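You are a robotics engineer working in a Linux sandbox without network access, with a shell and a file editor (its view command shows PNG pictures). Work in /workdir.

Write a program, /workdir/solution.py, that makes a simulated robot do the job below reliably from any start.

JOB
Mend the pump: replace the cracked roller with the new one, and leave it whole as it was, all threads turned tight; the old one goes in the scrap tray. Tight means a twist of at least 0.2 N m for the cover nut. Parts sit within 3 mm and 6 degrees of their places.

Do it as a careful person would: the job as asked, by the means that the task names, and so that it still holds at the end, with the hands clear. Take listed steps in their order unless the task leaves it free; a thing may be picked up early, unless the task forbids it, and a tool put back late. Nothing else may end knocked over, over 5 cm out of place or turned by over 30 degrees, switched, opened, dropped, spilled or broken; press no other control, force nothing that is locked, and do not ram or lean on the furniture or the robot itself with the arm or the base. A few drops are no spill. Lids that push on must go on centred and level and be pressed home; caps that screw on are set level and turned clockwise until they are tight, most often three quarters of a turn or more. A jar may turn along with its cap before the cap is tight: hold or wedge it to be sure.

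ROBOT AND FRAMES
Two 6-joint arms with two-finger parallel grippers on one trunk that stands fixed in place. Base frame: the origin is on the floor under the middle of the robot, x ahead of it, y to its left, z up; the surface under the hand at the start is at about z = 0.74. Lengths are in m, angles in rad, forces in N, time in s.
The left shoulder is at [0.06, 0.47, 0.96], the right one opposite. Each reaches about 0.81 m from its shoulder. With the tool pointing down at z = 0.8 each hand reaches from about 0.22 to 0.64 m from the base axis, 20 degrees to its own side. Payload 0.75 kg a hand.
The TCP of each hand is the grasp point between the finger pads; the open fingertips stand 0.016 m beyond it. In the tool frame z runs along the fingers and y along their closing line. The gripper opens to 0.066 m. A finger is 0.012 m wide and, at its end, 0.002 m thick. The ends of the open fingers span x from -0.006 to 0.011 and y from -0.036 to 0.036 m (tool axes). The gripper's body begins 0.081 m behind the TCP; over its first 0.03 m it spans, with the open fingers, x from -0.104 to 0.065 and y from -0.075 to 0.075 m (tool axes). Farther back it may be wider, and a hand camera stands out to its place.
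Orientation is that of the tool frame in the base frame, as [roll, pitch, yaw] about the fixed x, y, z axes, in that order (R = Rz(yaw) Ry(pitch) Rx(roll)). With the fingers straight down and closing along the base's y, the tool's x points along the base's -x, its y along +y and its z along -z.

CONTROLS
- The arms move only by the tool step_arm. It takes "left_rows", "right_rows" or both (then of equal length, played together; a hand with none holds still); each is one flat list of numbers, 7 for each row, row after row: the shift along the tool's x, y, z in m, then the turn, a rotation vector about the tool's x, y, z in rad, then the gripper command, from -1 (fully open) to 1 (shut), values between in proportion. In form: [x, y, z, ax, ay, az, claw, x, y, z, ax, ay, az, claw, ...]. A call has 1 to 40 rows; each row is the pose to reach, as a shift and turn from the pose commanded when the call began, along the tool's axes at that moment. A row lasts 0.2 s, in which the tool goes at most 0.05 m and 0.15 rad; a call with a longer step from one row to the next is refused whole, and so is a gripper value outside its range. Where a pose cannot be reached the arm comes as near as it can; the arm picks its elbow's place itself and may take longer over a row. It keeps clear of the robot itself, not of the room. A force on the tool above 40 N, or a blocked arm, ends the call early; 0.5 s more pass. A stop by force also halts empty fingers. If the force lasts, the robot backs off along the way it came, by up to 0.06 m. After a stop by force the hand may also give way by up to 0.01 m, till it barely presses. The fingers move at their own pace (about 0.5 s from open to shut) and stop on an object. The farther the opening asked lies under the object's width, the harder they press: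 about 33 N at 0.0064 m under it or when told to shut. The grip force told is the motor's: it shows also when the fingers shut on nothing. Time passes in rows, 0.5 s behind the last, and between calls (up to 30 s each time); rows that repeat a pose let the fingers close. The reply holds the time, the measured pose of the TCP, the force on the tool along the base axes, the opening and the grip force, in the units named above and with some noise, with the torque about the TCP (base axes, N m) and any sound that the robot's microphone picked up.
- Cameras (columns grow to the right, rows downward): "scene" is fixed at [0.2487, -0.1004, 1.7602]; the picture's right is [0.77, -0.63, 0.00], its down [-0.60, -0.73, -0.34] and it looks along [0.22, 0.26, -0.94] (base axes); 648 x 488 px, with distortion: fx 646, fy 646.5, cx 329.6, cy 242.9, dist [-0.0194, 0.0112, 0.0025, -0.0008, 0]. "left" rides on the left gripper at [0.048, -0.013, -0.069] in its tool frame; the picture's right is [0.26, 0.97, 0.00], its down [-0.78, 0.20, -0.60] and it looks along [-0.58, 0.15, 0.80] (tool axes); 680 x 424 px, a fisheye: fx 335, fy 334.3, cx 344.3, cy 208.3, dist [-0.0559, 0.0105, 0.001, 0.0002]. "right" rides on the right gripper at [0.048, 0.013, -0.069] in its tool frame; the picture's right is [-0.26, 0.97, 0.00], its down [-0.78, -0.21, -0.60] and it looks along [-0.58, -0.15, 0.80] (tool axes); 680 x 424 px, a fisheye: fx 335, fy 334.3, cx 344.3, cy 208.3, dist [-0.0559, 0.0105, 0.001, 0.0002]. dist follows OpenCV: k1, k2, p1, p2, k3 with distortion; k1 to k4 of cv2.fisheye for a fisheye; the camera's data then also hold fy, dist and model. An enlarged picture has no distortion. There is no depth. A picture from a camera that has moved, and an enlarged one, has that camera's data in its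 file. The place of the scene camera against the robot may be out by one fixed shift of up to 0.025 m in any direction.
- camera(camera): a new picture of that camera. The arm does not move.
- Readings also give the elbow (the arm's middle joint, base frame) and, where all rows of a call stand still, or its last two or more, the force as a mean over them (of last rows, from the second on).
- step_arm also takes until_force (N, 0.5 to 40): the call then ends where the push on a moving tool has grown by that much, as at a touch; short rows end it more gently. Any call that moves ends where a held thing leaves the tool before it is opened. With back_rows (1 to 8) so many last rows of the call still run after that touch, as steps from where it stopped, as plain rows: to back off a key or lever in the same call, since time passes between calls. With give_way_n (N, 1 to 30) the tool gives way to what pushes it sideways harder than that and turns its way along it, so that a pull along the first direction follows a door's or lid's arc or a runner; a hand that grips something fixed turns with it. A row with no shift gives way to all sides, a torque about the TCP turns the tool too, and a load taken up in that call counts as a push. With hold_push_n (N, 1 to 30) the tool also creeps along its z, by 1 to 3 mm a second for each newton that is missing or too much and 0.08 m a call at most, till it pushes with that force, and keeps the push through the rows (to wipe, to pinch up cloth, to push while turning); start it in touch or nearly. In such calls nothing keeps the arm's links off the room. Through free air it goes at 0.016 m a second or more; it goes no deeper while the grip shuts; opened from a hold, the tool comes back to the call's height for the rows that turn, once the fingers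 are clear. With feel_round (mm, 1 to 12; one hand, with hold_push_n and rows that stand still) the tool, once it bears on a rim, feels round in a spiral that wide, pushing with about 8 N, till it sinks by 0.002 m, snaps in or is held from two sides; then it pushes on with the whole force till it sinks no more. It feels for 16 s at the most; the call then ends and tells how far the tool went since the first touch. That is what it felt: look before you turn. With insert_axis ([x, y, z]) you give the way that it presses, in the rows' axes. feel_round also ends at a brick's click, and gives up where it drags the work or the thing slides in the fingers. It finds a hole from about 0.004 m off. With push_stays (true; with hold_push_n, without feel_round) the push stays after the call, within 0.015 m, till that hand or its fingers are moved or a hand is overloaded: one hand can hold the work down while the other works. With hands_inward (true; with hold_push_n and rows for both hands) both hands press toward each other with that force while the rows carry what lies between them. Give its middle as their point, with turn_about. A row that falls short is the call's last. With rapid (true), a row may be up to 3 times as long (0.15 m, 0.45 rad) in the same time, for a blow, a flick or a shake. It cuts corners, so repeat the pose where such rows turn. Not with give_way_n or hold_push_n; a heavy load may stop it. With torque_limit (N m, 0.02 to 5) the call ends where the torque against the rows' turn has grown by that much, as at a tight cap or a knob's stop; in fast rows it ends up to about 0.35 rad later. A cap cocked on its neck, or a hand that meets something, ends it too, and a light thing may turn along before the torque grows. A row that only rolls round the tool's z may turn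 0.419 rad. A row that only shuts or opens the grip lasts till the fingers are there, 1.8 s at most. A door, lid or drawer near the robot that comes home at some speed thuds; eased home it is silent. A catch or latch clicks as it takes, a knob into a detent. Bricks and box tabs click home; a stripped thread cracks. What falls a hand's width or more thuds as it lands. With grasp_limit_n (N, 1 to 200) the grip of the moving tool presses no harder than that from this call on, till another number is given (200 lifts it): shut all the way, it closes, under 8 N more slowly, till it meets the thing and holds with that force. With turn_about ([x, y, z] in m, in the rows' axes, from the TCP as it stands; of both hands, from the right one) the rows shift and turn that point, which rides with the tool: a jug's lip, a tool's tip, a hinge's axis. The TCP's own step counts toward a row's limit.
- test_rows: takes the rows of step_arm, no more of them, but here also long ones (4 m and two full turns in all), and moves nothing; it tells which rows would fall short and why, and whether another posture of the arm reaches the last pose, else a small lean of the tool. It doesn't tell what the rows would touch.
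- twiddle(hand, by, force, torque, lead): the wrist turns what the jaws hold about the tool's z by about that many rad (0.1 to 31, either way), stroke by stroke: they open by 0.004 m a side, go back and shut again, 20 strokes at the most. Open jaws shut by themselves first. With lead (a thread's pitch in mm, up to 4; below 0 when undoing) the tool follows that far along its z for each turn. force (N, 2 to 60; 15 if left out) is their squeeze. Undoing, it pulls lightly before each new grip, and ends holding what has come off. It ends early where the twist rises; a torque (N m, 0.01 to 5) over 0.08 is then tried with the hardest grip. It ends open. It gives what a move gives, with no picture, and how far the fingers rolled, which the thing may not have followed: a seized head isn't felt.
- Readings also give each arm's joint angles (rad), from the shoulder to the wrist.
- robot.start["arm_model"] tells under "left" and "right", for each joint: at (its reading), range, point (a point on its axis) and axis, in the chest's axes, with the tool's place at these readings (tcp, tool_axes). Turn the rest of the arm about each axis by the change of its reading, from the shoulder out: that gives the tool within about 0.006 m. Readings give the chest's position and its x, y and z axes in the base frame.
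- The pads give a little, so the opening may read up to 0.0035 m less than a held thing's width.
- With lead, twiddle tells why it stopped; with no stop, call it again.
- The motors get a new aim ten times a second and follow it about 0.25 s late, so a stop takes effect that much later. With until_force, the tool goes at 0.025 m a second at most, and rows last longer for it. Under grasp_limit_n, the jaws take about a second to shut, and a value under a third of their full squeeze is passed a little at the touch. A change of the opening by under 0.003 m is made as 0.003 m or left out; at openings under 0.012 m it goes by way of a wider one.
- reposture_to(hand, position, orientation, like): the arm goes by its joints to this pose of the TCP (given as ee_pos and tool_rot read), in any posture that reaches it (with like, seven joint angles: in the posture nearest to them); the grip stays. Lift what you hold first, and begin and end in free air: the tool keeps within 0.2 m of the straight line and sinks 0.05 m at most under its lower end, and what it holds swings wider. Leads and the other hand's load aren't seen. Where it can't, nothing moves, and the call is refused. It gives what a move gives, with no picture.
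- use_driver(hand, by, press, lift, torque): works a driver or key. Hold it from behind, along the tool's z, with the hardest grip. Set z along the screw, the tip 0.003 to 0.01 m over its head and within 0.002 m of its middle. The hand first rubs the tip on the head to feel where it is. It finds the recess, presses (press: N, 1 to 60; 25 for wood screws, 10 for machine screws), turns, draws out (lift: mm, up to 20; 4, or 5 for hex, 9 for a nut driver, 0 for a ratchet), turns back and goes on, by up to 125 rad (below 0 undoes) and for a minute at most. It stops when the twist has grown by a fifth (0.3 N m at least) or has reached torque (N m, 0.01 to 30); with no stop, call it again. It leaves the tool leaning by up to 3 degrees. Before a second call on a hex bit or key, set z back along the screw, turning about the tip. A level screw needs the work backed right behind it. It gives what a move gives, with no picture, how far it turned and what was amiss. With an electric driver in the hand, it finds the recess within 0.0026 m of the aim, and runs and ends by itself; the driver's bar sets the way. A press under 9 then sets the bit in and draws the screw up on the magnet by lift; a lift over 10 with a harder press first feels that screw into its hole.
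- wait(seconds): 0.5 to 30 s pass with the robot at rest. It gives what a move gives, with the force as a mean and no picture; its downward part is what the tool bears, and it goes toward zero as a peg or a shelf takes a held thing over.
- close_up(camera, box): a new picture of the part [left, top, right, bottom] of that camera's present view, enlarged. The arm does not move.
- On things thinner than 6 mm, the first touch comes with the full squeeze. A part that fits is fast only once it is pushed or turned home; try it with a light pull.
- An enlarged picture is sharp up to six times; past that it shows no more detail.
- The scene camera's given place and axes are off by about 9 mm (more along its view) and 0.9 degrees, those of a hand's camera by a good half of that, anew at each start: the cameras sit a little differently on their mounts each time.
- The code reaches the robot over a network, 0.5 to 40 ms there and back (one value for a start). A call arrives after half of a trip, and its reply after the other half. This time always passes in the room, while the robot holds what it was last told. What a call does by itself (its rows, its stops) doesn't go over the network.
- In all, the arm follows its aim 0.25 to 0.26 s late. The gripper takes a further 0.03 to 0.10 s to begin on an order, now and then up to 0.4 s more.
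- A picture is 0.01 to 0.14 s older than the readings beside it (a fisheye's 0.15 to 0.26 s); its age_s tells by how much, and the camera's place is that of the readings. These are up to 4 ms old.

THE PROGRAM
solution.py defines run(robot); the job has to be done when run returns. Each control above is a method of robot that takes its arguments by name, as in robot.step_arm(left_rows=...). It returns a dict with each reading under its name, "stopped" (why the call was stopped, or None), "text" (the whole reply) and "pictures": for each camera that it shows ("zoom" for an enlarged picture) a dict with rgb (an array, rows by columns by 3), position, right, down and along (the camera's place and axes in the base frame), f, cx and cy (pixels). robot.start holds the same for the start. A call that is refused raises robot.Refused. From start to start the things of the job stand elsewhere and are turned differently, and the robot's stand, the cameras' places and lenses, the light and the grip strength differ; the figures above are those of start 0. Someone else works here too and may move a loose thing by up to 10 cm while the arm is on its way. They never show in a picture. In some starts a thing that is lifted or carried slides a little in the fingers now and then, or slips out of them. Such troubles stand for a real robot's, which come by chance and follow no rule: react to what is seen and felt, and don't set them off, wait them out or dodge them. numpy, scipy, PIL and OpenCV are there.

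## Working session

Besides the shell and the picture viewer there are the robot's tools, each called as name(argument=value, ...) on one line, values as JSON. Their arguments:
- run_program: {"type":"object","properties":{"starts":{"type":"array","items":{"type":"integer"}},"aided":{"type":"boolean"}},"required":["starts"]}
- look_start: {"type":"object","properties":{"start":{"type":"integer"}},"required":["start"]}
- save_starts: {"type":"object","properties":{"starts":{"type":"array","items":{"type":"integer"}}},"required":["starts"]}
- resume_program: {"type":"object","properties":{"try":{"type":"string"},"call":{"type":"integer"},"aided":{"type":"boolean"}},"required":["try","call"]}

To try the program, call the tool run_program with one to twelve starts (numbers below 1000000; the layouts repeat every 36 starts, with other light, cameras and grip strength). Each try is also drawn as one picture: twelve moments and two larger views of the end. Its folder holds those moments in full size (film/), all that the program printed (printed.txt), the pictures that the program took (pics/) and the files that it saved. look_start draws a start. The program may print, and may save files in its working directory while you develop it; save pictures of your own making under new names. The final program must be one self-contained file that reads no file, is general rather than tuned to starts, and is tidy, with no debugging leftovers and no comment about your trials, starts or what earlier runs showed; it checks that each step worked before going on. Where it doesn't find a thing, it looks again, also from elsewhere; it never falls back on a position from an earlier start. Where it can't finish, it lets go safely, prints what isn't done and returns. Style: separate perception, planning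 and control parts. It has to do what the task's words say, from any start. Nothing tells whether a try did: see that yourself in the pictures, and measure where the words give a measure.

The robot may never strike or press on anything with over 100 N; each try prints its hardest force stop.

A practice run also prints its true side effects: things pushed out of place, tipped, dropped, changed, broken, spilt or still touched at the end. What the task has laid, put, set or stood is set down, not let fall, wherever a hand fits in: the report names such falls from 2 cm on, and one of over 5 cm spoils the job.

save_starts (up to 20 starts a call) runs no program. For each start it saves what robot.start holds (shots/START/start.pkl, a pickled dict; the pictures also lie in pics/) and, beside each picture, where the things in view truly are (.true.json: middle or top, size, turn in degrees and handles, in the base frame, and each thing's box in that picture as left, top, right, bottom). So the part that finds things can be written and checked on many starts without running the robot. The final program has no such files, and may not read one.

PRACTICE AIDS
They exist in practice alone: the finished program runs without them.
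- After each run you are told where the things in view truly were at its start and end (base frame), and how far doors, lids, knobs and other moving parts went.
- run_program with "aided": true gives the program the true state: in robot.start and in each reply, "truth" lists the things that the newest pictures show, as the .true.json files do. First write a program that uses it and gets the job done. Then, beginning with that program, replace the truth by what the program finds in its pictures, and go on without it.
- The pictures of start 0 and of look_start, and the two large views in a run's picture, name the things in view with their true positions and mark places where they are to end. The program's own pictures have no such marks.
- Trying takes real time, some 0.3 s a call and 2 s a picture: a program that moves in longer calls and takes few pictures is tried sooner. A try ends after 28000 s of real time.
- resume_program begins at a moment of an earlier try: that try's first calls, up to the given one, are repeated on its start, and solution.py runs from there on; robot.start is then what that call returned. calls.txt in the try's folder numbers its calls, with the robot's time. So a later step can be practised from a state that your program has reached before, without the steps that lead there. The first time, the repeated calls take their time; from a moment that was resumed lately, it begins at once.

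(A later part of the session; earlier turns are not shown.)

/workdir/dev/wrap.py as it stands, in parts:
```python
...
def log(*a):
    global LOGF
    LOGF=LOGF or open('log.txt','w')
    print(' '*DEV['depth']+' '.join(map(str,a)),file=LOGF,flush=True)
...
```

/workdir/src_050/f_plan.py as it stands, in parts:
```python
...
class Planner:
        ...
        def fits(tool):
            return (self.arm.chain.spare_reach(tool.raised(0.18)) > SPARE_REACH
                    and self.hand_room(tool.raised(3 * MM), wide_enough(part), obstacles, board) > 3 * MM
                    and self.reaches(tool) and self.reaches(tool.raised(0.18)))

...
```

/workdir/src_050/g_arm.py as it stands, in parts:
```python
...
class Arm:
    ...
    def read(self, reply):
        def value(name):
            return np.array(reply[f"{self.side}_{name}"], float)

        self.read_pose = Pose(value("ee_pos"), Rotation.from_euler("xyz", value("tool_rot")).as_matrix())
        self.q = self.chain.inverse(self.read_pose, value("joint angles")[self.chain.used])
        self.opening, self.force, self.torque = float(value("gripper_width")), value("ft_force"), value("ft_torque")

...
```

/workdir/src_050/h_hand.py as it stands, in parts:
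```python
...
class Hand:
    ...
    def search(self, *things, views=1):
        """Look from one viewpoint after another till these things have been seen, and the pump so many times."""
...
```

```bash
cd /workdir; cat > dev/t80.py <<'E'
import glob,re
# for each find: list the successful see_on_bench results with the best fit and truth error
for f in sorted(glob.glob('/workdir/runs/04[6-9]_*/log.txt')+glob.glob('/workdir/runs/05*/log.txt')):
    L=open(f).read().split('\n');infind=None;fits=[];look=0
    for l in L:
        ind=len(l)-len(l.lstrip())
        if '# look' in l: look=int(l.split()[2]);fits=[]
        if l.lstrip().startswith('> find'): infind=ind;print(f.split('/')[3],l.strip());continue
        if infind is not None and ind<=infind and l.strip(): infind=None
        if infind is None: continue
        m=re.search(r'\. fit .*? (\S+) (\d\.\d\d)/(\d+) m(-?\d+)',l)
        if m: fits.append((int(m[4]),m[1],float(m[2]),int(m[3])))
        if '= see_on_bench' in l and '-> True' in l:
            print('    look',look,max(fits),l.split('= see_on_bench')[1][:150])
E
python3 dev/t80.py | cut -c1-210
```

```text
046_start150 > find shaft cap t=663
    look 57 (96, 'CAP', 1.0, 96)  shaft cap? -> True cpu 3.9 TRUE [143. -77.   0.] y67 t0 | est [142.8 -76.2  -0.6] y96 t0.0
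    look 58 (52, 'CAP', 0.77, 74)  shaft cap? -> True cpu 3.9 TRUE [143. -77.   0.] y67 t0 | est [142.6 -76.5  -0.8] y96 t0.1
046_start150 > find right cover nut t=939
    look 86 (98, 'NUT.lying', 0.98, 100)  right cover nut(lying)? -> True cpu 11.4 
    look 87 (116, 'NUT', 1.0, 116)  right cover nut? -> True cpu 6.4 TRUE [-60. 134.   0.] y-91 t0 | est [-60.6 134.2   0.6] y96 t0.0
046_start162 > find left cover nut t=380
    look 26 (116, 'NUT.flipped', 1.0, 116)  left cover nut? -> True cpu 5.9 TRUE [-209.   96.    0.] y-126 t0 | est [-209.7   97.9    0.4] y88 t0.0
    look 27 (116, 'NUT.flipped', 1.0, 116)  left cover nut? -> True cpu 4.0 TRUE [-209.   96.    0.] y-126 t0 | est [-209.3   97.4    0.4] y88 t0.0
046_start162 > find shaft cap t=471
    look 34 (96, 'CAP', 1.0, 96)  shaft cap? -> True TRUE [-228.  143.    0.] y-22 t0 | est [-227.9  144.7   -0.2] y88 t0.0
    look 35 (96, 'CAP', 1.0, 96)  shaft cap? -> True cpu 3.6 TRUE [-228.  143.    0.] y-22 t0 | est [-227.1  144.2   -0.8] y88 t0.1
046_start162 > find shaft cap t=790
    look 69 (96, 'CAP', 1.0, 96)  shaft cap? -> True TRUE [-135.   87.    0.] y-34 t0 | est [-135.3   87.9   -0.1] y88 t0.0
    look 70 (92, 'CAP', 0.98, 94)  shaft cap? -> True cpu 3.7 TRUE [-135.   87.    0.] y-34 t0 | est [-135.    88.4   -1.2] y88 t0.0
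046_start166 > find shaft cap t=422
    look 30 (96, 'CAP.lying', 1.0, 96)  shaft cap(lying)? -> True cpu 2.1 TRUE [-193.  -22.    4.] y-67 t90 | est [-194.9  -21.2    0.2] y-70 t0.1
    look 31 (56, 'CAP.lying', 0.79, 76)  shaft cap(lying)? -> True cpu 2.2 TRUE [-193.  -22.    4.] y-67 t90 | est [-194.3  -20.6   -0.8] y-70 t0.1
046_start166 > find left cover nut t=790
    look 73 (116, 'NUT', 1.0, 116)  left cover nut? -> True cpu 2.5 TRUE [-177.   77.    0.] y-121 t0 | est [-176.1   77.4    0. ] y92 t0.1
    look 74 (116, 'NUT.flipped', 1.0, 116)  left cover nut? -> True cpu 4.5 TRUE [-177.   77.    0.] y-121 t0 | est [-176.4   76.9    0. ] y92 t0.1
046_start167 > find shaft cap t=445
    look 30 (96, 'CAP.lying', 1.0, 96)  shaft cap(lying)? -> True TRUE [   8. -101.    4.] y5 t90 | est [   7.2 -100.1   -0.7] y-175 t0.0
    look 31 (96, 'CAP.lying', 1.0, 96)  shaft cap(lying)? -> True TRUE [   8. -101.    4.] y5 t90 | est [  8.1 -99.5  -1.4] y-177 t0.1
046_start167 > find shaft cap(lying) t=649
    look 56 (88, 'CAP', 0.96, 92)  shaft cap? -> True cpu 3.5 TRUE [  0. -93.   0.] y-30 t0 | est [ -1.  -93.   -0.3] y100 t0.0
    look 57 (74, 'CAP', 0.89, 85)  shaft cap? -> True cpu 3.6 TRUE [  0. -93.   0.] y-30 t0 | est [ -0.4 -92.5  -1. ] y100 t0.1
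046_start168 > find cracked roller t=617
046_start168 > find left cover nut t=868
    look 75 (66, 'NUT', 0.95, 69)  left cover nut? -> True cpu 13.3 TRUE [-124.  108.    0.] y21 t0 | est [-123.7  106.5    0. ] y90 t0.0
    look 76 (116, 'NUT.flipped', 1.0, 116)  left cover nut? -> True cpu 7.9 TRUE [-124.  108.    0.] y21 t0 | est [-124.1  106.     0.1] y90 t0.0
046_start169 > find cracked roller t=589
046_start169 > find cracked roller? t=669
046_start169 > find cracked roller? t=749
046_start169 > find cracked roller? t=828
046_start169 > find cracked roller? t=907
046_start170 > find cover t=506
    look 30 (126, 'COVER', 1.0, 126)  cover? -> True TRUE [-178.  -18.   -0.] y90 t0 | est [-177.7  -19.6   -0.7] y-89 t0.2
    look 31 (112, 'COVER', 0.94, 119)  cover? -> True TRUE [-178.  -18.   -0.] y90 t0 | est [-178.   -18.9   -0.7] y89 t0.0
046_start170 > find shaft cap t=803
    look 63 (80, 'CAP', 0.92, 88)  shaft cap? -> True cpu 2.1 TRUE [-132.   90.    0.] y-109 t0 | est [-133.    88.6   -0.2] y98 t0.1
    look 64 (60, 'CAP', 0.81, 78)  shaft cap? -> True cpu 3.8 TRUE [-132.   90.    0.] y-109 t0 | est [-132.3   88.9   -0.4] y98 t0.0
046_start170 > find left cover nut t=944
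    look 81 (91, 'NUT.flipped', 1.0, 91)  left cover nut(flipped)? -> True cpu 14.3 
    look 82 (116, 'NUT.flipped', 1.0, 116)  left cover nut? -> True cpu 10.9 TRUE [174. -72.   0.] y-85 t180 | est [173.5 -72.   -1. ] y98 t0.1
046_start172 > find new roller t=727
    look 55 (165, 'ROLLER', 0.97, 169)  new roller? -> True cpu 5.8 TRUE [-130.  175.    0.] y-95 t0 | est [-131.6  174.7   -0.5] y41 t0.1
    look 56 (152, 'ROLLER', 0.95, 159)  new roller? -> True cpu 4.1 TRUE [-130.  175.    0.] y-95 t0 | est [-131.7  174.5   -0.1] y41 t0.0
046_start172 > find roller plate t=829
    look 67 (225, 'PLATE', 1.0, 225)  roller plate? -> True cpu 3.0 TRUE [-197.  128.   -0.] y-67 t0 | est [-197.9  127.2    0.1] y54 t0.0
    look 68 (240, 'PLATE', 1.0, 240)  roller plate? -> True TRUE [-197.  128.   -0.] y-67 t0 | est [-198.4  126.8    0.4] y50 t0.0
046_start172 > find left cover nut t=1021
    look 94 (91, 'NUT', 1.0, 91)  left cover nut? -> True cpu 2.3 TRUE [-148.   74.    0.] y-167 t0 | est [-148.7   73.7    0.1] y41 t0.0
    look 95 (116, 'NUT.flipped', 1.0, 116)  left cover nut? -> True cpu 4.5 TRUE [-148.   74.    0.] y-167 t0 | est [-148.9   73.3   -0.2] y41 t0.0
046_start174 > find left cover nut t=390
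    look 26 (78, 'NUT', 0.97, 80)  left cover nut? -> True cpu 7.1 TRUE [ -32. -136.    0.] y90 t0 | est [ -28.6 -141.3    0.3] y76 t0.0
    look 28 (66, 'NUT', 0.96, 75)  left cover nut? -> True TRUE [ -32. -136.    0.] y90 t0 | est [ -43.6 -130.5   -0.3] y76 t0.0
    look 29 (59, 'NUT', 0.85, 69)  left cover nut? -> True cpu 7.3 TRUE [ -32. -136.    0.] y90 t0 | est [ -30.8 -137.2    0.1] y76 t0.0
046_start174 > find right cover nut t=1134
    look 95 (116, 'NUT', 1.0, 116)  right cover nut? -> True cpu 3.9 TRUE [  43. -119.    0.] y-99 t0 | est [  44.  -119.3   -0.2] y76 t0.0
    look 96 (86, 'NUT', 0.86, 101)  right cover nut? -> True cpu 8.2 TRUE [  43. -119.    0.] y-99 t0 | est [  43.9 -119.4   -0.1] y76 t0.1
046_start176 > find new roller t=605
    look 44 (146, 'ROLLER', 0.99, 147)  new roller? -> True cpu 6.9 TRUE [181. -62.   0.] y27 t0 | est [181.9 -62.5  -0.4] y91 t0.0
    look 45 (153, 'ROLLER', 0.96, 159)  new roller? -> True cpu 4.5 TRUE [181. -62.   0.] y27 t0 | est [181.7 -62.   -0.4] y91 t0.1
046_start176 > find shaft cap t=756
    look 62 (96, 'CAP', 1.0, 96)  shaft cap?@75 -> True cpu 2.1 TRUE [ 82. -59.  75.] y48 t0 | est [ 82.8 -60.   74.7] y91 t0.0
    look 63 (90, 'CAP', 1.0, 96)  shaft cap?@75 -> True cpu 3.4 TRUE [ 82. -59.  75.] y48 t0 | est [ 82.7 -59.5  74.3] y91 t0.1
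046_start177 > find scrap tray t=521
    look 39 (193, 'TRAY', 1.0, 193)  scrap tray? -> True 
    look 40 (130, 'TRAY', 1.0, 130)  scrap tray? -> True TRUE [-56. 185.   0.] y-65 t0 | est [-56.  186.5   0.8] y114 t0.0
046_start177 > find new roller t=567
    look 46 (97, 'ROLLER', 1.0, 97)  new roller? -> True cpu 3.9 TRUE [-257.    6.    0.] y127 t0 | est [-258.5    7.3   -0.6] y92 t0.1
    look 47 (160, 'ROLLER', 0.98, 163)  new roller? -> True cpu 3.9 TRUE [-257.    6.    0.] y127 t0 | est [-259.     6.5    0.1] y92 t0.0
046_start177 > find right cover nut t=940
    look 87 (83, 'NUT.flipped', 0.97, 85)  right cover nut(flipped)? -> True cpu 9.8 
    look 88 (116, 'NUT.flipped', 1.0, 116)  right cover nut? -> True cpu 4.5 TRUE [-103.  126.    0.] y167 t0 | est [-104.   126.1    0.3] y91 t0.1
046_start197 > find left cover nut t=381
    look 25 (110, 'NUT.lying', 1.0, 110)  left cover nut(lying)?@75 -> True cpu 6.1 
    look 26 (104, 'NUT.lying', 0.97, 107)  left cover nut(lying)?@75 -> True cpu 2.4 
046_start197 > find cracked roller t=537
    look 40 (86, 'CRACKED_ROLLER.lying', 0.84, 106)  cracked roller(lying)?@-10 -> True cpu 2.5 TRUE [386. -39. -14.] y79 t90 | est [386.  -37.3 -10.1] y-103 t0.1
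    look 42 (72, 'CRACKED_ROLLER.lying', 0.79, 99)  cracked roller(lying)?@-10 -> True cpu 3.8 TRUE [386. -39. -14.] y79 t90 | est [386.6 -37.8 -10.1] y81 t0.0
    look 44 (109, 'CRACKED_ROLLER.lying', 1.0, 109)  cracked roller(lying)?@-10 -> True cpu 2.3 TRUE [386. -39. -14.] y79 t90 | est [387.1 -37.5 -10.2] y81 t0.0
    look 47 (78, 'CRACKED_ROLLER.lying', 0.81, 102)  cracked roller(lying)?@-10 -> True cpu 3.7 TRUE [386. -39. -14.] y79 t90 | est [386.6 -37.7  -9.9] y-102 t0.0
    look 51 (74, 'CRACKED_ROLLER.lying', 0.79, 100)  cracked roller(lying)?@-10 -> True cpu 3.8 TRUE [386. -39. -14.] y79 t90 | est [386.5 -37.8 -10.2] y82 t0.0
    look 53 (120, 'CRACKED_ROLLER.lying', 0.98, 123)  cracked roller(lying)?@-10 -> True cpu 2.4 TRUE [386. -39. -14.] y79 t90 | est [387.5 -37.2 -10.2] y-99 t0.1
    look 56 (72, 'CRACKED_ROLLER.lying', 0.79, 99)  cracked roller(lying)?@-10 -> True cpu 4.2 TRUE [386. -39. -14.] y79 t90 | est [385.4 -37.6  -9.7] y-100 t0.1
046_start197 > find cracked roller?@-10 t=678
    look 64 (87, 'CRACKED_ROLLER.lying', 0.85, 107)  cracked roller(lying)?@-10 -> True cpu 2.2 TRUE [386. -39. -14.] y79 t90 | est [385.9 -37.3 -10.3] y-103 t0.1
    look 66 (72, 'CRACKED_ROLLER.lying', 0.79, 99)  cracked roller(lying)?@-10 -> True cpu 3.5 TRUE [386. -39. -14.] y79 t90 | est [386.5 -37.9 -10.3] y80 t0.0
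    look 68 (106, 'CRACKED_ROLLER.lying', 1.0, 106)  cracked roller(lying)?@-10 -> True cpu 2.3 TRUE [386. -39. -14.] y79 t90 | est [387.  -37.5 -10. ] y-102 t0.0
    look 71 (76, 'CRACKED_ROLLER.lying', 0.81, 102)  cracked roller(lying)?@-10 -> True cpu 4.2 TRUE [386. -39. -14.] y79 t90 | est [385.8 -37.6  -9.5] y-101 t0.1
    look 75 (74, 'CRACKED_ROLLER.lying', 0.79, 100)  cracked roller(lying)?@-10 -> True cpu 3.7 TRUE [386. -39. -14.] y79 t90 | est [386.3 -37.9 -10.3] y81 t0.1
    look 77 (118, 'CRACKED_ROLLER.lying', 0.97, 122)  cracked roller(lying)?@-10 -> True cpu 2.4 TRUE [386. -39. -14.] y79 t90 | est [387.7 -37.7 -10.2] y83 t0.0
    look 80 (72, 'CRACKED_ROLLER.lying', 0.79, 99)  cracked roller(lying)?@-10 -> True cpu 4.3 TRUE [386. -39. -14.] y79 t90 | est [385.6 -37.1  -9.5] y77 t0.1
046_start197 > find cracked roller?@-10 t=820
    look 88 (90, 'CRACKED_ROLLER.lying', 0.86, 108)  cracked roller(lying)?@-10 -> True cpu 5.3 TRUE [386. -39. -14.] y79 t90 | est [386.1 -37.3 -10.2] y75 t0.0
    look 90 (76, 'CRACKED_ROLLER.lying', 0.8, 101)  cracked roller(lying)?@-10 -> True cpu 3.4 TRUE [386. -39. -14.] y79 t90 | est [387.8 -38.1 -10.6] y-99 t0.0
    look 92 (94, 'CRACKED_ROLLER.lying', 0.99, 95)  cracked roller(lying)?@-10 -> True cpu 2.0 TRUE [386. -39. -14.] y79 t90 | est [387.  -37.7  -9.9] y-102 t0.0
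    look 95 (74, 'CRACKED_ROLLER.lying', 0.79, 100)  cracked roller(lying)?@-10 -> True cpu 4.0 TRUE [386. -39. -14.] y79 t90 | est [386.8 -37.7  -9.8] y78 t0.0
    look 99 (72, 'CRACKED_ROLLER.lying', 0.79, 99)  cracked roller(lying)?@-10 -> True cpu 3.9 TRUE [386. -39. -14.] y79 t90 | est [385.6 -37.5 -10.3] y-100 t0.0
    look 101 (124, 'CRACKED_ROLLER.lying', 0.99, 125)  cracked roller(lying)?@-10 -> True cpu 2.4 TRUE [386. -39. -14.] y79 t90 | est [387.1 -37.5  -9.9] y80 t0.1
    look 104 (76, 'CRACKED_ROLLER.lying', 0.8, 101)  cracked roller(lying)?@-10 -> True cpu 4.2 TRUE [386. -39. -14.] y79 t90 | est [385.9 -37.7  -9.7] y-100 t0.1
046_start197 > find cracked roller?@-10 t=964
    look 112 (92, 'CRACKED_ROLLER.lying', 0.87, 109)  cracked roller(lying)?@-10 -> True cpu 4.0 TRUE [386. -39. -14.] y79 t90 | est [385.9 -37.5 -10.1] y-102 t0.0
    look 114 (70, 'CRACKED_ROLLER.lying', 0.78, 98)  cracked roller(lying)?@-10 -> True cpu 3.7 TRUE [386. -39. -14.] y79 t90 | est [387.5 -37.9 -10.6] y-100 t0.1
    look 116 (108, 'CRACKED_ROLLER.lying', 0.98, 110)  cracked roller(lying)?@-10 -> True cpu 2.3 TRUE [386. -39. -14.] y79 t90 | est [387.  -37.5 -10.1] y79 t0.0
    look 119 (72, 'CRACKED_ROLLER.lying', 0.79, 99)  cracked roller(lying)?@-10 -> True cpu 4.5 TRUE [386. -39. -14.] y79 t90 | est [386.1 -37.4  -9.6] y-102 t0.0
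    look 123 (72, 'CRACKED_ROLLER.lying', 0.79, 99)  cracked roller(lying)?@-10 -> True cpu 3.6 TRUE [386. -39. -14.] y79 t90 | est [385.9 -37.8 -10.3] y-100 t0.0
    look 125 (126, 'CRACKED_ROLLER.lying', 1.0, 126)  cracked roller(lying)?@-10 -> True cpu 2.3 TRUE [386. -39. -14.] y79 t90 | est [387.4 -37.3 -10.1] y80 t0.0
    look 128 (72, 'CRACKED_ROLLER.lying', 0.79, 99)  cracked roller(lying)?@-10 -> True cpu 3.9 TRUE [386. -39. -14.] y79 t90 | est [385.7 -37.6  -9.6] y-100 t0.1
046_start197 > find cracked roller?@-10 t=1106
    look 136 (88, 'CRACKED_ROLLER.lying', 0.85, 107)  cracked roller(lying)?@-10 -> True cpu 4.1 TRUE [386. -39. -14.] y79 t90 | est [385.6 -37.8 -10. ] y-99 t0.0
    look 138 (72, 'CRACKED_ROLLER.lying', 0.79, 99)  cracked roller(lying)?@-10 -> True cpu 3.8 TRUE [386. -39. -14.] y79 t90 | est [387.7 -38.1 -10.5] y81 t0.1
    look 140 (106, 'CRACKED_ROLLER.lying', 1.0, 106)  cracked roller(lying)?@-10 -> True cpu 2.3 TRUE [386. -39. -14.] y79 t90 | est [387.1 -37.9 -10.1] y-102 t0.0
    look 143 (72, 'CRACKED_ROLLER.lying', 0.79, 99)  cracked roller(lying)?@-10 -> True cpu 4.0 TRUE [386. -39. -14.] y79 t90 | est [386.6 -37.7  -9.9] y81 t0.0
    look 147 (74, 'CRACKED_ROLLER.lying', 0.79, 100)  cracked roller(lying)?@-10 -> True cpu 3.8 TRUE [386. -39. -14.] y79 t90 | est [384.7 -37.6  -9.9] y79 t0.0
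    look 149 (126, 'CRACKED_ROLLER.lying', 1.0, 126)  cracked roller(lying)?@-10 -> True cpu 2.2 TRUE [386. -39. -14.] y79 t90 | est [387.6 -36.9 -10.4] y80 t0.1
    look 152 (74, 'CRACKED_ROLLER.lying', 0.79, 100)  cracked roller(lying)?@-10 -> True cpu 3.9 TRUE [386. -39. -14.] y79 t90 | est [385.8 -37.7  -9.6] y-100 t0.1
047_start218 > find roller plate t=612
    look 48 (228, 'PLATE', 0.98, 231)  roller plate? -> True cpu 2.7 
    look 49 (240, 'PLATE', 1.0, 240)  roller plate? -> True 
047_start235 > find roller plate t=524
    look 37 (99, 'PLATE', 0.74, 172)  roller plate? -> True cpu 4.4 
047_start235 > find roller plate? t=639
    look 55 (79, 'PLATE', 0.72, 155)  roller plate? -> True cpu 2.9 
    look 62 (92, 'PLATE', 0.72, 167)  roller plate? -> True cpu 2.6 
047_start235 > find roller plate? t=749
    look 74 (86, 'PLATE', 0.73, 159)  roller plate? -> True cpu 2.7 
047_start235 > find roller plate? t=851
047_start235 > find roller plate? t=950
    look 109 (95, 'PLATE', 0.74, 162)  roller plate? -> True cpu 2.5 
    look 116 (77, 'PLATE', 0.72, 154)  roller plate? -> True cpu 2.2 
047_start251 > find new roller t=699
    look 52 (137, 'ROLLER', 0.9, 165)  new roller? -> True cpu 2.5 
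    look 53 (144, 'ROLLER', 0.9, 162)  new roller? -> True cpu 3.2 
048_start229 > find right cover nut t=848
048_start232 > find right cover nut t=220
    look 15 (108, 'NUT', 0.97, 113)  right cover nut? -> True cpu 8.8 
    look 16 (114, 'NUT', 1.0, 116)  right cover nut? -> True cpu 4.9 
049_start242 > find left cover nut t=804
    look 74 (92, 'NUT', 0.89, 104)  left cover nut? -> True cpu 4.5 
    look 75 (116, 'NUT', 1.0, 116)  left cover nut? -> True cpu 5.0 
049_start245 > find new roller t=690
    look 54 (175, 'ROLLER', 1.0, 175)  new roller? -> True cpu 6.0 
    look 55 (161, 'ROLLER', 0.98, 164)  new roller? -> True cpu 2.6 
049_start249 > find new roller t=621
    look 42 (179, 'ROLLER', 1.0, 180)  new roller? -> True cpu 2.5 
< truncated lines 149-165 >
...0 -> True TRUE [-222.  113.   -0.] y50 t156 | est [-27.3 310.7 -11.5] y140 t0.2
051_start180 > find cover?@-10 t=530
    look 47 (71, 'COVER', 0.79, 100)  cover?@-10 -> True TRUE [-222.  113.   -0.] y50 t156 | est [-11.5 310.4  -9.8] y154 t0.0
    look 50 (66, 'COVER', 0.77, 97)  cover?@-10 -> True TRUE [-222.  113.   -0.] y50 t156 | est [ -0.3 309.6  -9.7] y159 t0.1
    look 52 (73, 'COVER', 0.83, 105)  cover?@-10 -> True TRUE [-222.  113.   -0.] y50 t156 | est [-438.1  228.    -8.8] y-170 t0.0
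    look 56 (80, 'COVER', 0.84, 106)  cover?@-10 -> True TRUE [-222.  113.   -0.] y50 t156 | est [-416.6  233.1   -9.1] y-166 t0.1
    look 59 (85, 'COVER', 0.85, 107)  cover?@-10 -> True TRUE [-222.  113.   -0.] y50 t156 | est [-389.7  234.6   -9.6] y178 t0.1
    look 61 (85, 'COVER', 0.85, 107)  cover?@-10 -> True TRUE [-222.  113.   -0.] y50 t156 | est [-28.4 308.1 -10. ] y145 t0.0
051_start180 > find cover?@-10 t=655
    look 67 (69, 'COVER', 0.78, 98)  cover?@-10 -> True TRUE [-222.  113.   -0.] y50 t156 | est [-11.5 309.   -9.5] y152 t0.1
    look 70 (70, 'COVER', 0.78, 98)  cover?@-10 -> True TRUE [-222.  113.   -0.] y50 t156 | est [  0.8 309.3  -9.9] y149 t0.0
    look 72 (67, 'COVER', 0.79, 99)  cover?@-10 -> True TRUE [-222.  113.   -0.] y50 t156 | est [-438.5  229.1   -8.8] y-166 t0.0
    look 76 (73, 'COVER', 0.81, 102)  cover?@-10 -> True TRUE [-222.  113.   -0.] y50 t156 | est [-16.7 311.5  -9.7] y151 t0.0
    look 79 (69, 'COVER', 0.78, 98)  cover?@-10 -> True TRUE [-222.  113.   -0.] y50 t156 | est [-389.3  234.8   -9.5] y176 t0.1
    look 81 (71, 'COVER', 0.83, 104)  cover?@-10 -> True TRUE [-222.  113.   -0.] y50 t156 | est [-26.8 307.3 -10. ] y139 t0.1
    look 84 (77, 'COVER', 0.81, 102)  cover?@-10 -> True TRUE [-222.  113.   -0.] y50 t156 | est [-407.4  261.7  -10.7] y-165 t0.2
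051_start180 > find cover?@-10 t=785
    look 88 (74, 'COVER', 0.8, 101)  cover?@-10 -> True TRUE [-222.  113.   -0.] y50 t156 | est [-11.4 309.2  -9.5] y154 t0.1
    look 91 (66, 'COVER', 0.76, 96)  cover?@-10 -> True TRUE [-222.  113.   -0.] y50 t156 | est [  0.3 309.2  -9.7] y155 t0.0
    look 93 (60, 'COVER', 0.75, 94)  cover?@-10 -> True TRUE [-222.  113.   -0.] y50 t156 | est [-443.7  228.    -8.8] y-171 t0.0
    look 97 (98, 'COVER', 0.94, 119)  cover?@-10 -> True TRUE [-222.  113.   -0.] y50 t156 | est [-13.7 310.3  -9.8] y148 t0.0
    look 98 (58, 'COVER', 0.82, 103)  cover?@-10 -> True TRUE [-222.  113.   -0.] y50 t156 | est [-348.5  251.   -12.9] y-170 t0.1
051_start180 > find roller plate t=1103
    look 125 (240, 'PLATE', 1.0, 240)  roller plate? -> True cpu 3.8 TRUE [-161.   17.   -0.] y-63 t0 | est [-162.7   19.8   -0.9] y173 t0.2
    look 126 (240, 'PLATE', 1.0, 240)  roller plate? -> True cpu 3.7 TRUE [-161.   17.   -0.] y-63 t0 | est [-161.2   18.2   -0.2] y174 t0.1
051_start180 > find cover?@-10 t=1206
    look 141 (70, 'COVER', 0.78, 98)  cover?@-10 -> True TRUE [-266.  108.   -0.] y49 t180 | est [-10.9 309.6  -9.7] y146 t0.0
    look 144 (69, 'COVER', 0.79, 99)  cover?@-10 -> True TRUE [-266.  108.   -0.] y49 t180 | est [  0.3 308.6  -9.7] y159 t0.1
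    look 149 (83, 'COVER', 0.84, 106)  cover?@-10 -> True TRUE [-266.  108.   -0.] y49 t180 | est [-13.8 310.1  -9.8] y147 t0.0
    look 152 (67, 'COVER', 0.77, 97)  cover?@-10 -> True TRUE [-266.  108.   -0.] y49 t180 | est [322.3 119.9  -8. ] y-169 t0.2
    look 153 (61, 'COVER', 0.76, 96)  cover?@-10 -> True TRUE [-266.  108.   -0.] y49 t180 | est [304.4 122.  -11.1] y-172 t0.2
051_start181 > find roller plate t=513
    look 36 (135, 'PLATE', 1.0, 135)  roller plate? -> True cpu 5.0 TRUE [-207.  -21.   -0.] y0 t0 | est [-207.3  -20.1    0.7] y118 t0.0
    look 37 (240, 'PLATE', 1.0, 240)  roller plate? -> True TRUE [-207.  -21.   -0.] y0 t0 | est [-207.3  -20.     0.1] y118 t0.0
051_start181 > find cover t=718
    look 65 (95, 'COVER', 0.88, 111)  cover?@-10 -> True TRUE [187. -27.  -0.] y112 t0 | est [-275.7  265.2   -9.7] y126 t0.0
    look 67 (126, 'COVER', 1.0, 126)  cover? -> True TRUE [187. -27.  -0.] y112 t0 | est [187.2 -28.    0.2] y113 t0.1
    look 68 (126, 'COVER', 1.0, 126)  cover? -> True TRUE [187. -27.  -0.] y112 t0 | est [187.8 -27.7  -0.1] y112 t0.0
051_start181 > find right cover nut t=942
    look 92 (116, 'NUT.flipped', 1.0, 116)  right cover nut? -> True cpu 5.9 TRUE [-86. 129.   0.] y12 t0 | est [-87.5 129.1  -0.2] y94 t0.1
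    look 93 (116, 'NUT.flipped', 1.0, 116)  right cover nut? -> True cpu 5.3 TRUE [-86. 129.   0.] y12 t0 | est [-87.3 127.7   0.3] y94 t0.1
051_start182 > find cover t=416
    look 28 (68, 'COVER', 0.77, 97)  cover?@-10 -> True TRUE [ -9. -32.  98.] y13 t25 | est [-43.9 197.6  -9.6] y155 t0.1
    look 31 (72, 'COVER', 0.79, 99)  cover?@-10 -> True TRUE [ -9. -32.  98.] y13 t25 | est [-36.4 198.2  -9.5] y159 t0.0
    look 33 (72, 'COVER', 0.79, 100)  cover?@-10 -> True TRUE [ -9. -32.  98.] y13 t25 | est [-51.5 195.1  -9.9] y152 t0.0
    look 36 (51, 'COVER', 0.74, 78)  cover? -> True TRUE [ -9. -32.  98.] y13 t25 | est [-83.8 -80.1  -1.3] y-169 t0.6
    look 37 (69, 'COVER', 0.78, 98)  cover?@-10 -> True TRUE [ -9. -32.  98.] y13 t25 | est [-52.  199.5 -13.9] y150 t0.1
051_start183 > find roller plate t=626
    look 53 (105, 'PLATE', 0.93, 137)  roller plate? -> True cpu 3.4 TRUE [-229.   47.   -0.] y-49 t0 | est [-233.2   50.6   -0.2] y-163 t0.0
    look 54 (238, 'PLATE', 1.0, 239)  roller plate? -> True TRUE [-229.   47.   -0.] y-49 t0 | est [-228.5   47.7    0.1] y-167 t0.0
051_start183 > find roller plate t=682
    look 61 (84, 'PLATE', 0.88, 125)  roller plate? -> True cpu 3.3 TRUE [-230.   48.   -0.] y-51 t0 | est [-234.3   51.2   -0.4] y-163 t0.1
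    look 62 (240, 'PLATE', 1.0, 240)  roller plate? -> True TRUE [-230.   48.   -0.] y-51 t0 | est [-229.5   48.1    0. ] y-173 t0.0
051_start183 > find cover t=824
    look 79 (63, 'COVER', 1.0, 63)  cover? -> True TRUE [168. -49.  -0.] y101 t0 | est [169.  -49.   -0.6] y100 t0.1
    look 80 (126, 'COVER', 1.0, 126)  cover? -> True TRUE [168. -49.  -0.] y101 t0 | est [168.7 -49.   -0.6] y100 t0.0
051_start183 > find right cover nut t=1029
    look 101 (116, 'NUT.flipped', 1.0, 116)  right cover nut? -> True cpu 4.9 TRUE [  45. -134.    0.] y-51 t0 | est [  43.3 -134.9   -0.6] y85 t0.1
    look 102 (97, 'NUT', 0.91, 107)  right cover nut? -> True cpu 9.6 TRUE [  45. -134.    0.] y-51 t0 | est [  43.5 -134.6   -0.7] y86 t0.1
051_start184 > find right cover nut t=239
    look 16 (51, 'NUT.lying', 0.81, 88)  right cover nut(lying)?@-10 -> True 
051_start184 > find cover t=643
    look 49 (70, 'COVER', 0.78, 98)  cover?@-10 -> True TRUE [-327.  189.    7.] y65 t85 | est [-62.5 278.6 -10.2] y165 t0.1
    look 50 (54, 'COVER', 0.72, 91)  cover?@-10 -> True TRUE [-327.  189.    7.] y65 t85 | est [-90.6 300.7 -18.8] y172 t0.5
051_start184 > find roller plate t=715
051_start184 > find roller plate? t=811
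051_start184 > find roller plate? t=917
051_start184 > find roller plate? t=1022
051_start184 > find roller plate? t=1127
051_start185 > find left cover nut t=397
    look 24 (116, 'NUT.flipped', 1.0, 116)  left cover nut? -> True cpu 2.8 TRUE [-144.  -83.    0.] y176 t0 | est [-143.6  -83.6    0.1] y83 t0.1
    look 25 (116, 'NUT.flipped', 1.0, 116)  left cover nut? -> True cpu 17.9 TRUE [-144.  -83.    0.] y176 t0 | est [-144.   -83.9    0.3] y83 t0.0
051_start185 > find cover t=453
    look 29 (82, 'COVER', 0.86, 108)  cover?@-10 -> True TRUE [-174.   97.   -0.] y22 t0 | est [149.  256.4 -10.1] y137 t0.1
    look 30 (56, 'COVER', 0.73, 92)  cover?@-10 -> True TRUE [-174.   97.   -0.] y22 t0 | est [152.8 267.5 -14.7] y149 t0.1
051_start186 > find cover t=436
    look 31 (61, 'COVER', 0.75, 95)  cover?@-10 -> True TRUE [-232.   39.   10.] y72 t96 | est [-440.8  205.2  -11.4] y-173 t0.1
    look 37 (63, 'COVER', 0.78, 98)  cover?@-10 -> True TRUE [-232.   39.   10.] y72 t96 | est [-316.6  267.    -9.4] y128 t0.0
051_start186 > find cover?@-10 t=533
    look 44 (118, 'COVER', 0.98, 123)  cover?@-10 -> True TRUE [-232.   39.   10.] y72 t96 | est [-334.7  271.9   -9.5] y126 t0.0
    look 48 (56, 'COVER', 0.74, 93)  cover?@-10 -> True TRUE [-232.   39.   10.] y72 t96 | est [-439.2  204.3  -10.7] y-172 t0.2
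    look 52 (54, 'COVER', 0.72, 91)  cover?@-10 -> True TRUE [-232.   39.   10.] y72 t96 | est [-407.5  209.6  -11.2] y-171 t0.1
051_start186 > find cover?@-10 t=636
    look 61 (101, 'COVER', 0.9, 114)  cover?@-10 -> True TRUE [-232.   39.   10.] y72 t96 | est [-332.7  269.4   -9.3] y126 t0.0
    look 65 (59, 'COVER', 0.75, 95)  cover?@-10 -> True TRUE [-232.   39.   10.] y72 t96 | est [-440.2  204.8  -11. ] y-174 t0.1
    look 69 (56, 'COVER', 0.72, 91)  cover?@-10 -> True TRUE [-232.   39.   10.] y72 t96 | est [-407.1  209.6  -10.9] y-172 t0.0
051_start186 > find cover?@-10 t=739
    look 78 (88, 'COVER', 0.85, 107)  cover?@-10 -> True TRUE [-232.   39.   10.] y72 t96 | est [-332.6  268.5   -9.1] y125 t0.0
051_start186 > find cover?@-10 t=823
    look 93 (122, 'COVER', 0.99, 125)  cover?@-10 -> True TRUE [-232.   39.   10.] y72 t96 | est [-334.   271.7   -9.3] y126 t0.0
051_start187 > find right cover nut t=247
    look 15 (116, 'NUT', 1.0, 116)  right cover nut? -> True cpu 2.6 TRUE [   1. -141.    0.] y-73 t0 | est [  -0.5 -141.3    0.3] y69 t0.0
    look 16 (116, 'NUT.flipped', 1.0, 116)  right cover nut? -> True cpu 6.0 TRUE [   1. -141.    0.] y-73 t0 | est [  -0.5 -141.    -0.3] y69 t0.1
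051_start187 > find cover t=501
    look 32 (74, 'COVER', 0.79, 100)  cover?@-10 -> True TRUE [-78. 297.  -0.] y-27 t96 | est [-104.9  254.4  -10.2] y172 t0.1
    look 34 (94, 'COVER', 0.9, 113)  cover?@-10 -> True TRUE [-78. 297.  -0.] y-27 t96 | est [-288.3 -154.5  -10. ] y157 t0.0
    look 35 (59, 'COVER', 0.86, 70)  cover?@75 -> True TRUE [-78. 297.  -0.] y-27 t96 | est [-56.1  47.9  78. ] y95 t0.0
051_start187 > find roller plate t=602
051_start187 > find roller plate? t=686
051_start187 > find roller plate? t=769
051_start187 > find roller plate? t=849
051_start187 > find roller plate? t=936
051_start189 > find left cover nut t=362
    look 24 (116, 'NUT.flipped', 1.0, 116)  left cover nut? -> True cpu 3.1 TRUE [-149.  -32.    0.] y-145 t0 | est [-148.1  -33.3    0.2] y100 t0.0
    look 25 (116, 'NUT', 1.0, 116)  left cover nut? -> True cpu 2.6 TRUE [-149.  -32.    0.] y-145 t0 | est [-148.3  -33.5    0.3] y100 t0.0
051_start189 > find roller plate t=468
    look 35 (204, 'PLATE', 0.9, 222)  roller plate? -> True cpu 3.5 TRUE [-236. -112.   -0.] y-22 t0 | est [-237.2 -112.7   -0.7] y-145 t0.1
    look 36 (240, 'PLATE', 1.0, 240)  roller plate? -> True TRUE [-236. -112.   -0.] y-22 t0 | est [-235.6 -113.     0.1] y98 t0.0
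051_start189 > find cover t=675
    look 64 (126, 'COVER', 1.0, 126)  cover? -> True TRUE [-191.   71.   -0.] y89 t0 | est [-191.7   69.6    0.1] y-90 t0.0
    look 65 (126, 'COVER', 1.0, 126)  cover? -> True TRUE [-191.   71.   -0.] y89 t0 | est [-192.1   69.8    0. ] y-90 t0.0
051_start190 > find right cover nut t=250
    look 16 (116, 'NUT', 1.0, 116)  right cover nut? -> True cpu 2.8 TRUE [  42. -136.    0.] y-83 t0 | est [  40.9 -138.    -0.1] y85 t0.0
    look 17 (116, 'NUT', 1.0, 116)  right cover nut? -> True cpu 7.5 TRUE [  42. -136.    0.] y-83 t0 | est [  41.1 -137.7   -0.2] y86 t0.0
051_start190 > find cover t=469
    look 31 (85, 'COVER', 0.92, 93)  cover? -> True TRUE [-181.   79.   10.] y67 t96 | est [-193.1   69.4   -0. ] y88 t0.1
    look 34 (58, 'COVER', 0.75, 94)  cover?@-10 -> True TRUE [-181.   79.   10.] y67 t96 | est [-211.1 -229.2  -10.5] y173 t0.1
    look 35 (51, 'COVER', 0.89, 65)  cover? -> True TRUE [-181.   79.   10.] y67 t96 | est [128.5 -21.3  -2.2] y87 t0.1
051_start190 > find roller plate t=566
    look 42 (104, 'PLATE', 0.81, 151)  roller plate? -> True TRUE [-141.  -13.   -0.] y-144 t180 | est [-149.    -4.7    0.6] y156 t0.2
    look 43 (176, 'PLATE', 0.89, 208)  roller plate? -> True cpu 3.0 TRUE [-141.  -13.   -0.] y-144 t180 | est [-140.6  -14.    16.4] y155 t0.3
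051_start190 > find cracked roller t=615
    look 48 (175, 'CRACKED_ROLLER', 1.0, 176)  cracked roller? -> True cpu 2.5 TRUE [  94. -137.    0.] y-78 t0 | est [  95.2 -135.9   -0.5] y85 t0.2
    look 49 (148, 'CRACKED_ROLLER', 0.92, 159)  cracked roller? -> True cpu 2.2 TRUE [  94. -137.    0.] y-78 t0 | est [  95.6 -136.    -0.8] y85 t0.1
051_start190 > find new roller t=642
051_start190 > find new roller? t=738
051_start190 > find new roller? t=830
    look 81 (58, 'ROLLER.lying', 1.0, 58)  new roller(lying)?@75 -> True cpu 3.8 TRUE [21. 13. 82.] y0 t0 | est [ 55.8 -54.1  75.3] y-91 t0.0
051_start190 > find new roller?@75 t=935
051_start190 > find new roller?@75 t=1035
051_start191 > find cover t=423
    look 28 (126, 'COVER', 1.0, 126)  cover? -> True TRUE [ -42. -145.   -0.] y24 t0 | est [ -41.  -145.6   -0.3] y-156 t0.1
    look 29 (93, 'COVER', 0.97, 122)  cover? -> True TRUE [ -42. -145.   -0.] y24 t0 | est [ -41.4 -145.5    0.5] y-155 t0.0
051_start191 > find roller plate t=492
    look 37 (134, 'PLATE', 0.81, 173)  roller plate?@75 -> True TRUE [ 78. -69.  74.] y-23 t0 | est [ 77.9 -69.2  75. ] y-146 t0.2
    look 41 (99, 'PLATE', 0.79, 129)  roller plate?@75 -> True cpu 2.5 TRUE [ 78. -69.  74.] y-23 t0 | est [ 77.7 -68.4  75.6] y-146 t0.1
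    look 45 (140, 'PLATE', 0.81, 175)  roller plate?@75 -> True TRUE [ 78. -69.  74.] y-23 t0 | est [ 77.7 -69.1  75.4] y99 t0.1
    look 49 (138, 'PLATE', 0.75, 185)  roller plate?@75 -> True cpu 3.4 TRUE [ 78. -69.  74.] y-23 t0 | est [ 77.8 -68.7  76. ] y-146 t0.2
051_start191 > find roller plate?@75 t=594
    look 55 (138, 'PLATE', 0.81, 174)  roller plate?@75 -> True TRUE [ 78. -69.  74.] y-23 t0 | est [ 77.8 -69.4  75.1] y-146 t0.2
    look 59 (97, 'PLATE', 0.77, 128)  roller plate?@75 -> True cpu 2.7 TRUE [ 78. -69.  74.] y-23 t0 | est [ 77.8 -68.2  75.5] y-147 t0.2
    look 63 (120, 'PLATE', 0.77, 167)  roller plate?@75 -> True TRUE [ 78. -69.  74.] y-23 t0 | est [ 77.9 -69.3  75.2] y-146 t0.2
    look 67 (140, 'PLATE', 0.76, 188)  roller plate?@75 -> True cpu 3.6 TRUE [ 78. -69.  74.] y-23 t0 | est [ 77.7 -68.7  76. ] y98 t0.2
051_start191 > find roller plate?@75 t=697
    look 73 (137, 'PLATE', 0.81, 174)  roller plate?@75 -> True TRUE [ 78. -69.  74.] y-23 t0 | est [ 78.2 -69.   74.9] y-147 t0.2
    look 77 (99, 'PLATE', 0.79, 130)  roller plate?@75 -> True cpu 2.6 TRUE [ 78. -69.  74.] y-23 t0 | est [ 77.8 -68.2  75.3] y-146 t0.1
    look 78 (131, 'PLATE', 0.72, 189)  roller plate?@75 -> True TRUE [ 78. -69.  74.] y-23 t0 | est [ 78.1 -68.5  74.8] y97 t0.0
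051_start191 > find right cover nut t=1202
051_start191 > find right cover nut? t=1303
051_start191 > find right cover nut? t=1405
051_start191 > find right cover nut? t=1507
051_start191 > find right cover nut? t=1610
051_start193 > find roller plate t=585
051_start193 > find roller plate? t=674
051_start193 > find roller plate? t=759
051_start193 > find roller plate? t=844
051_start193 > find roller plate? t=934
```

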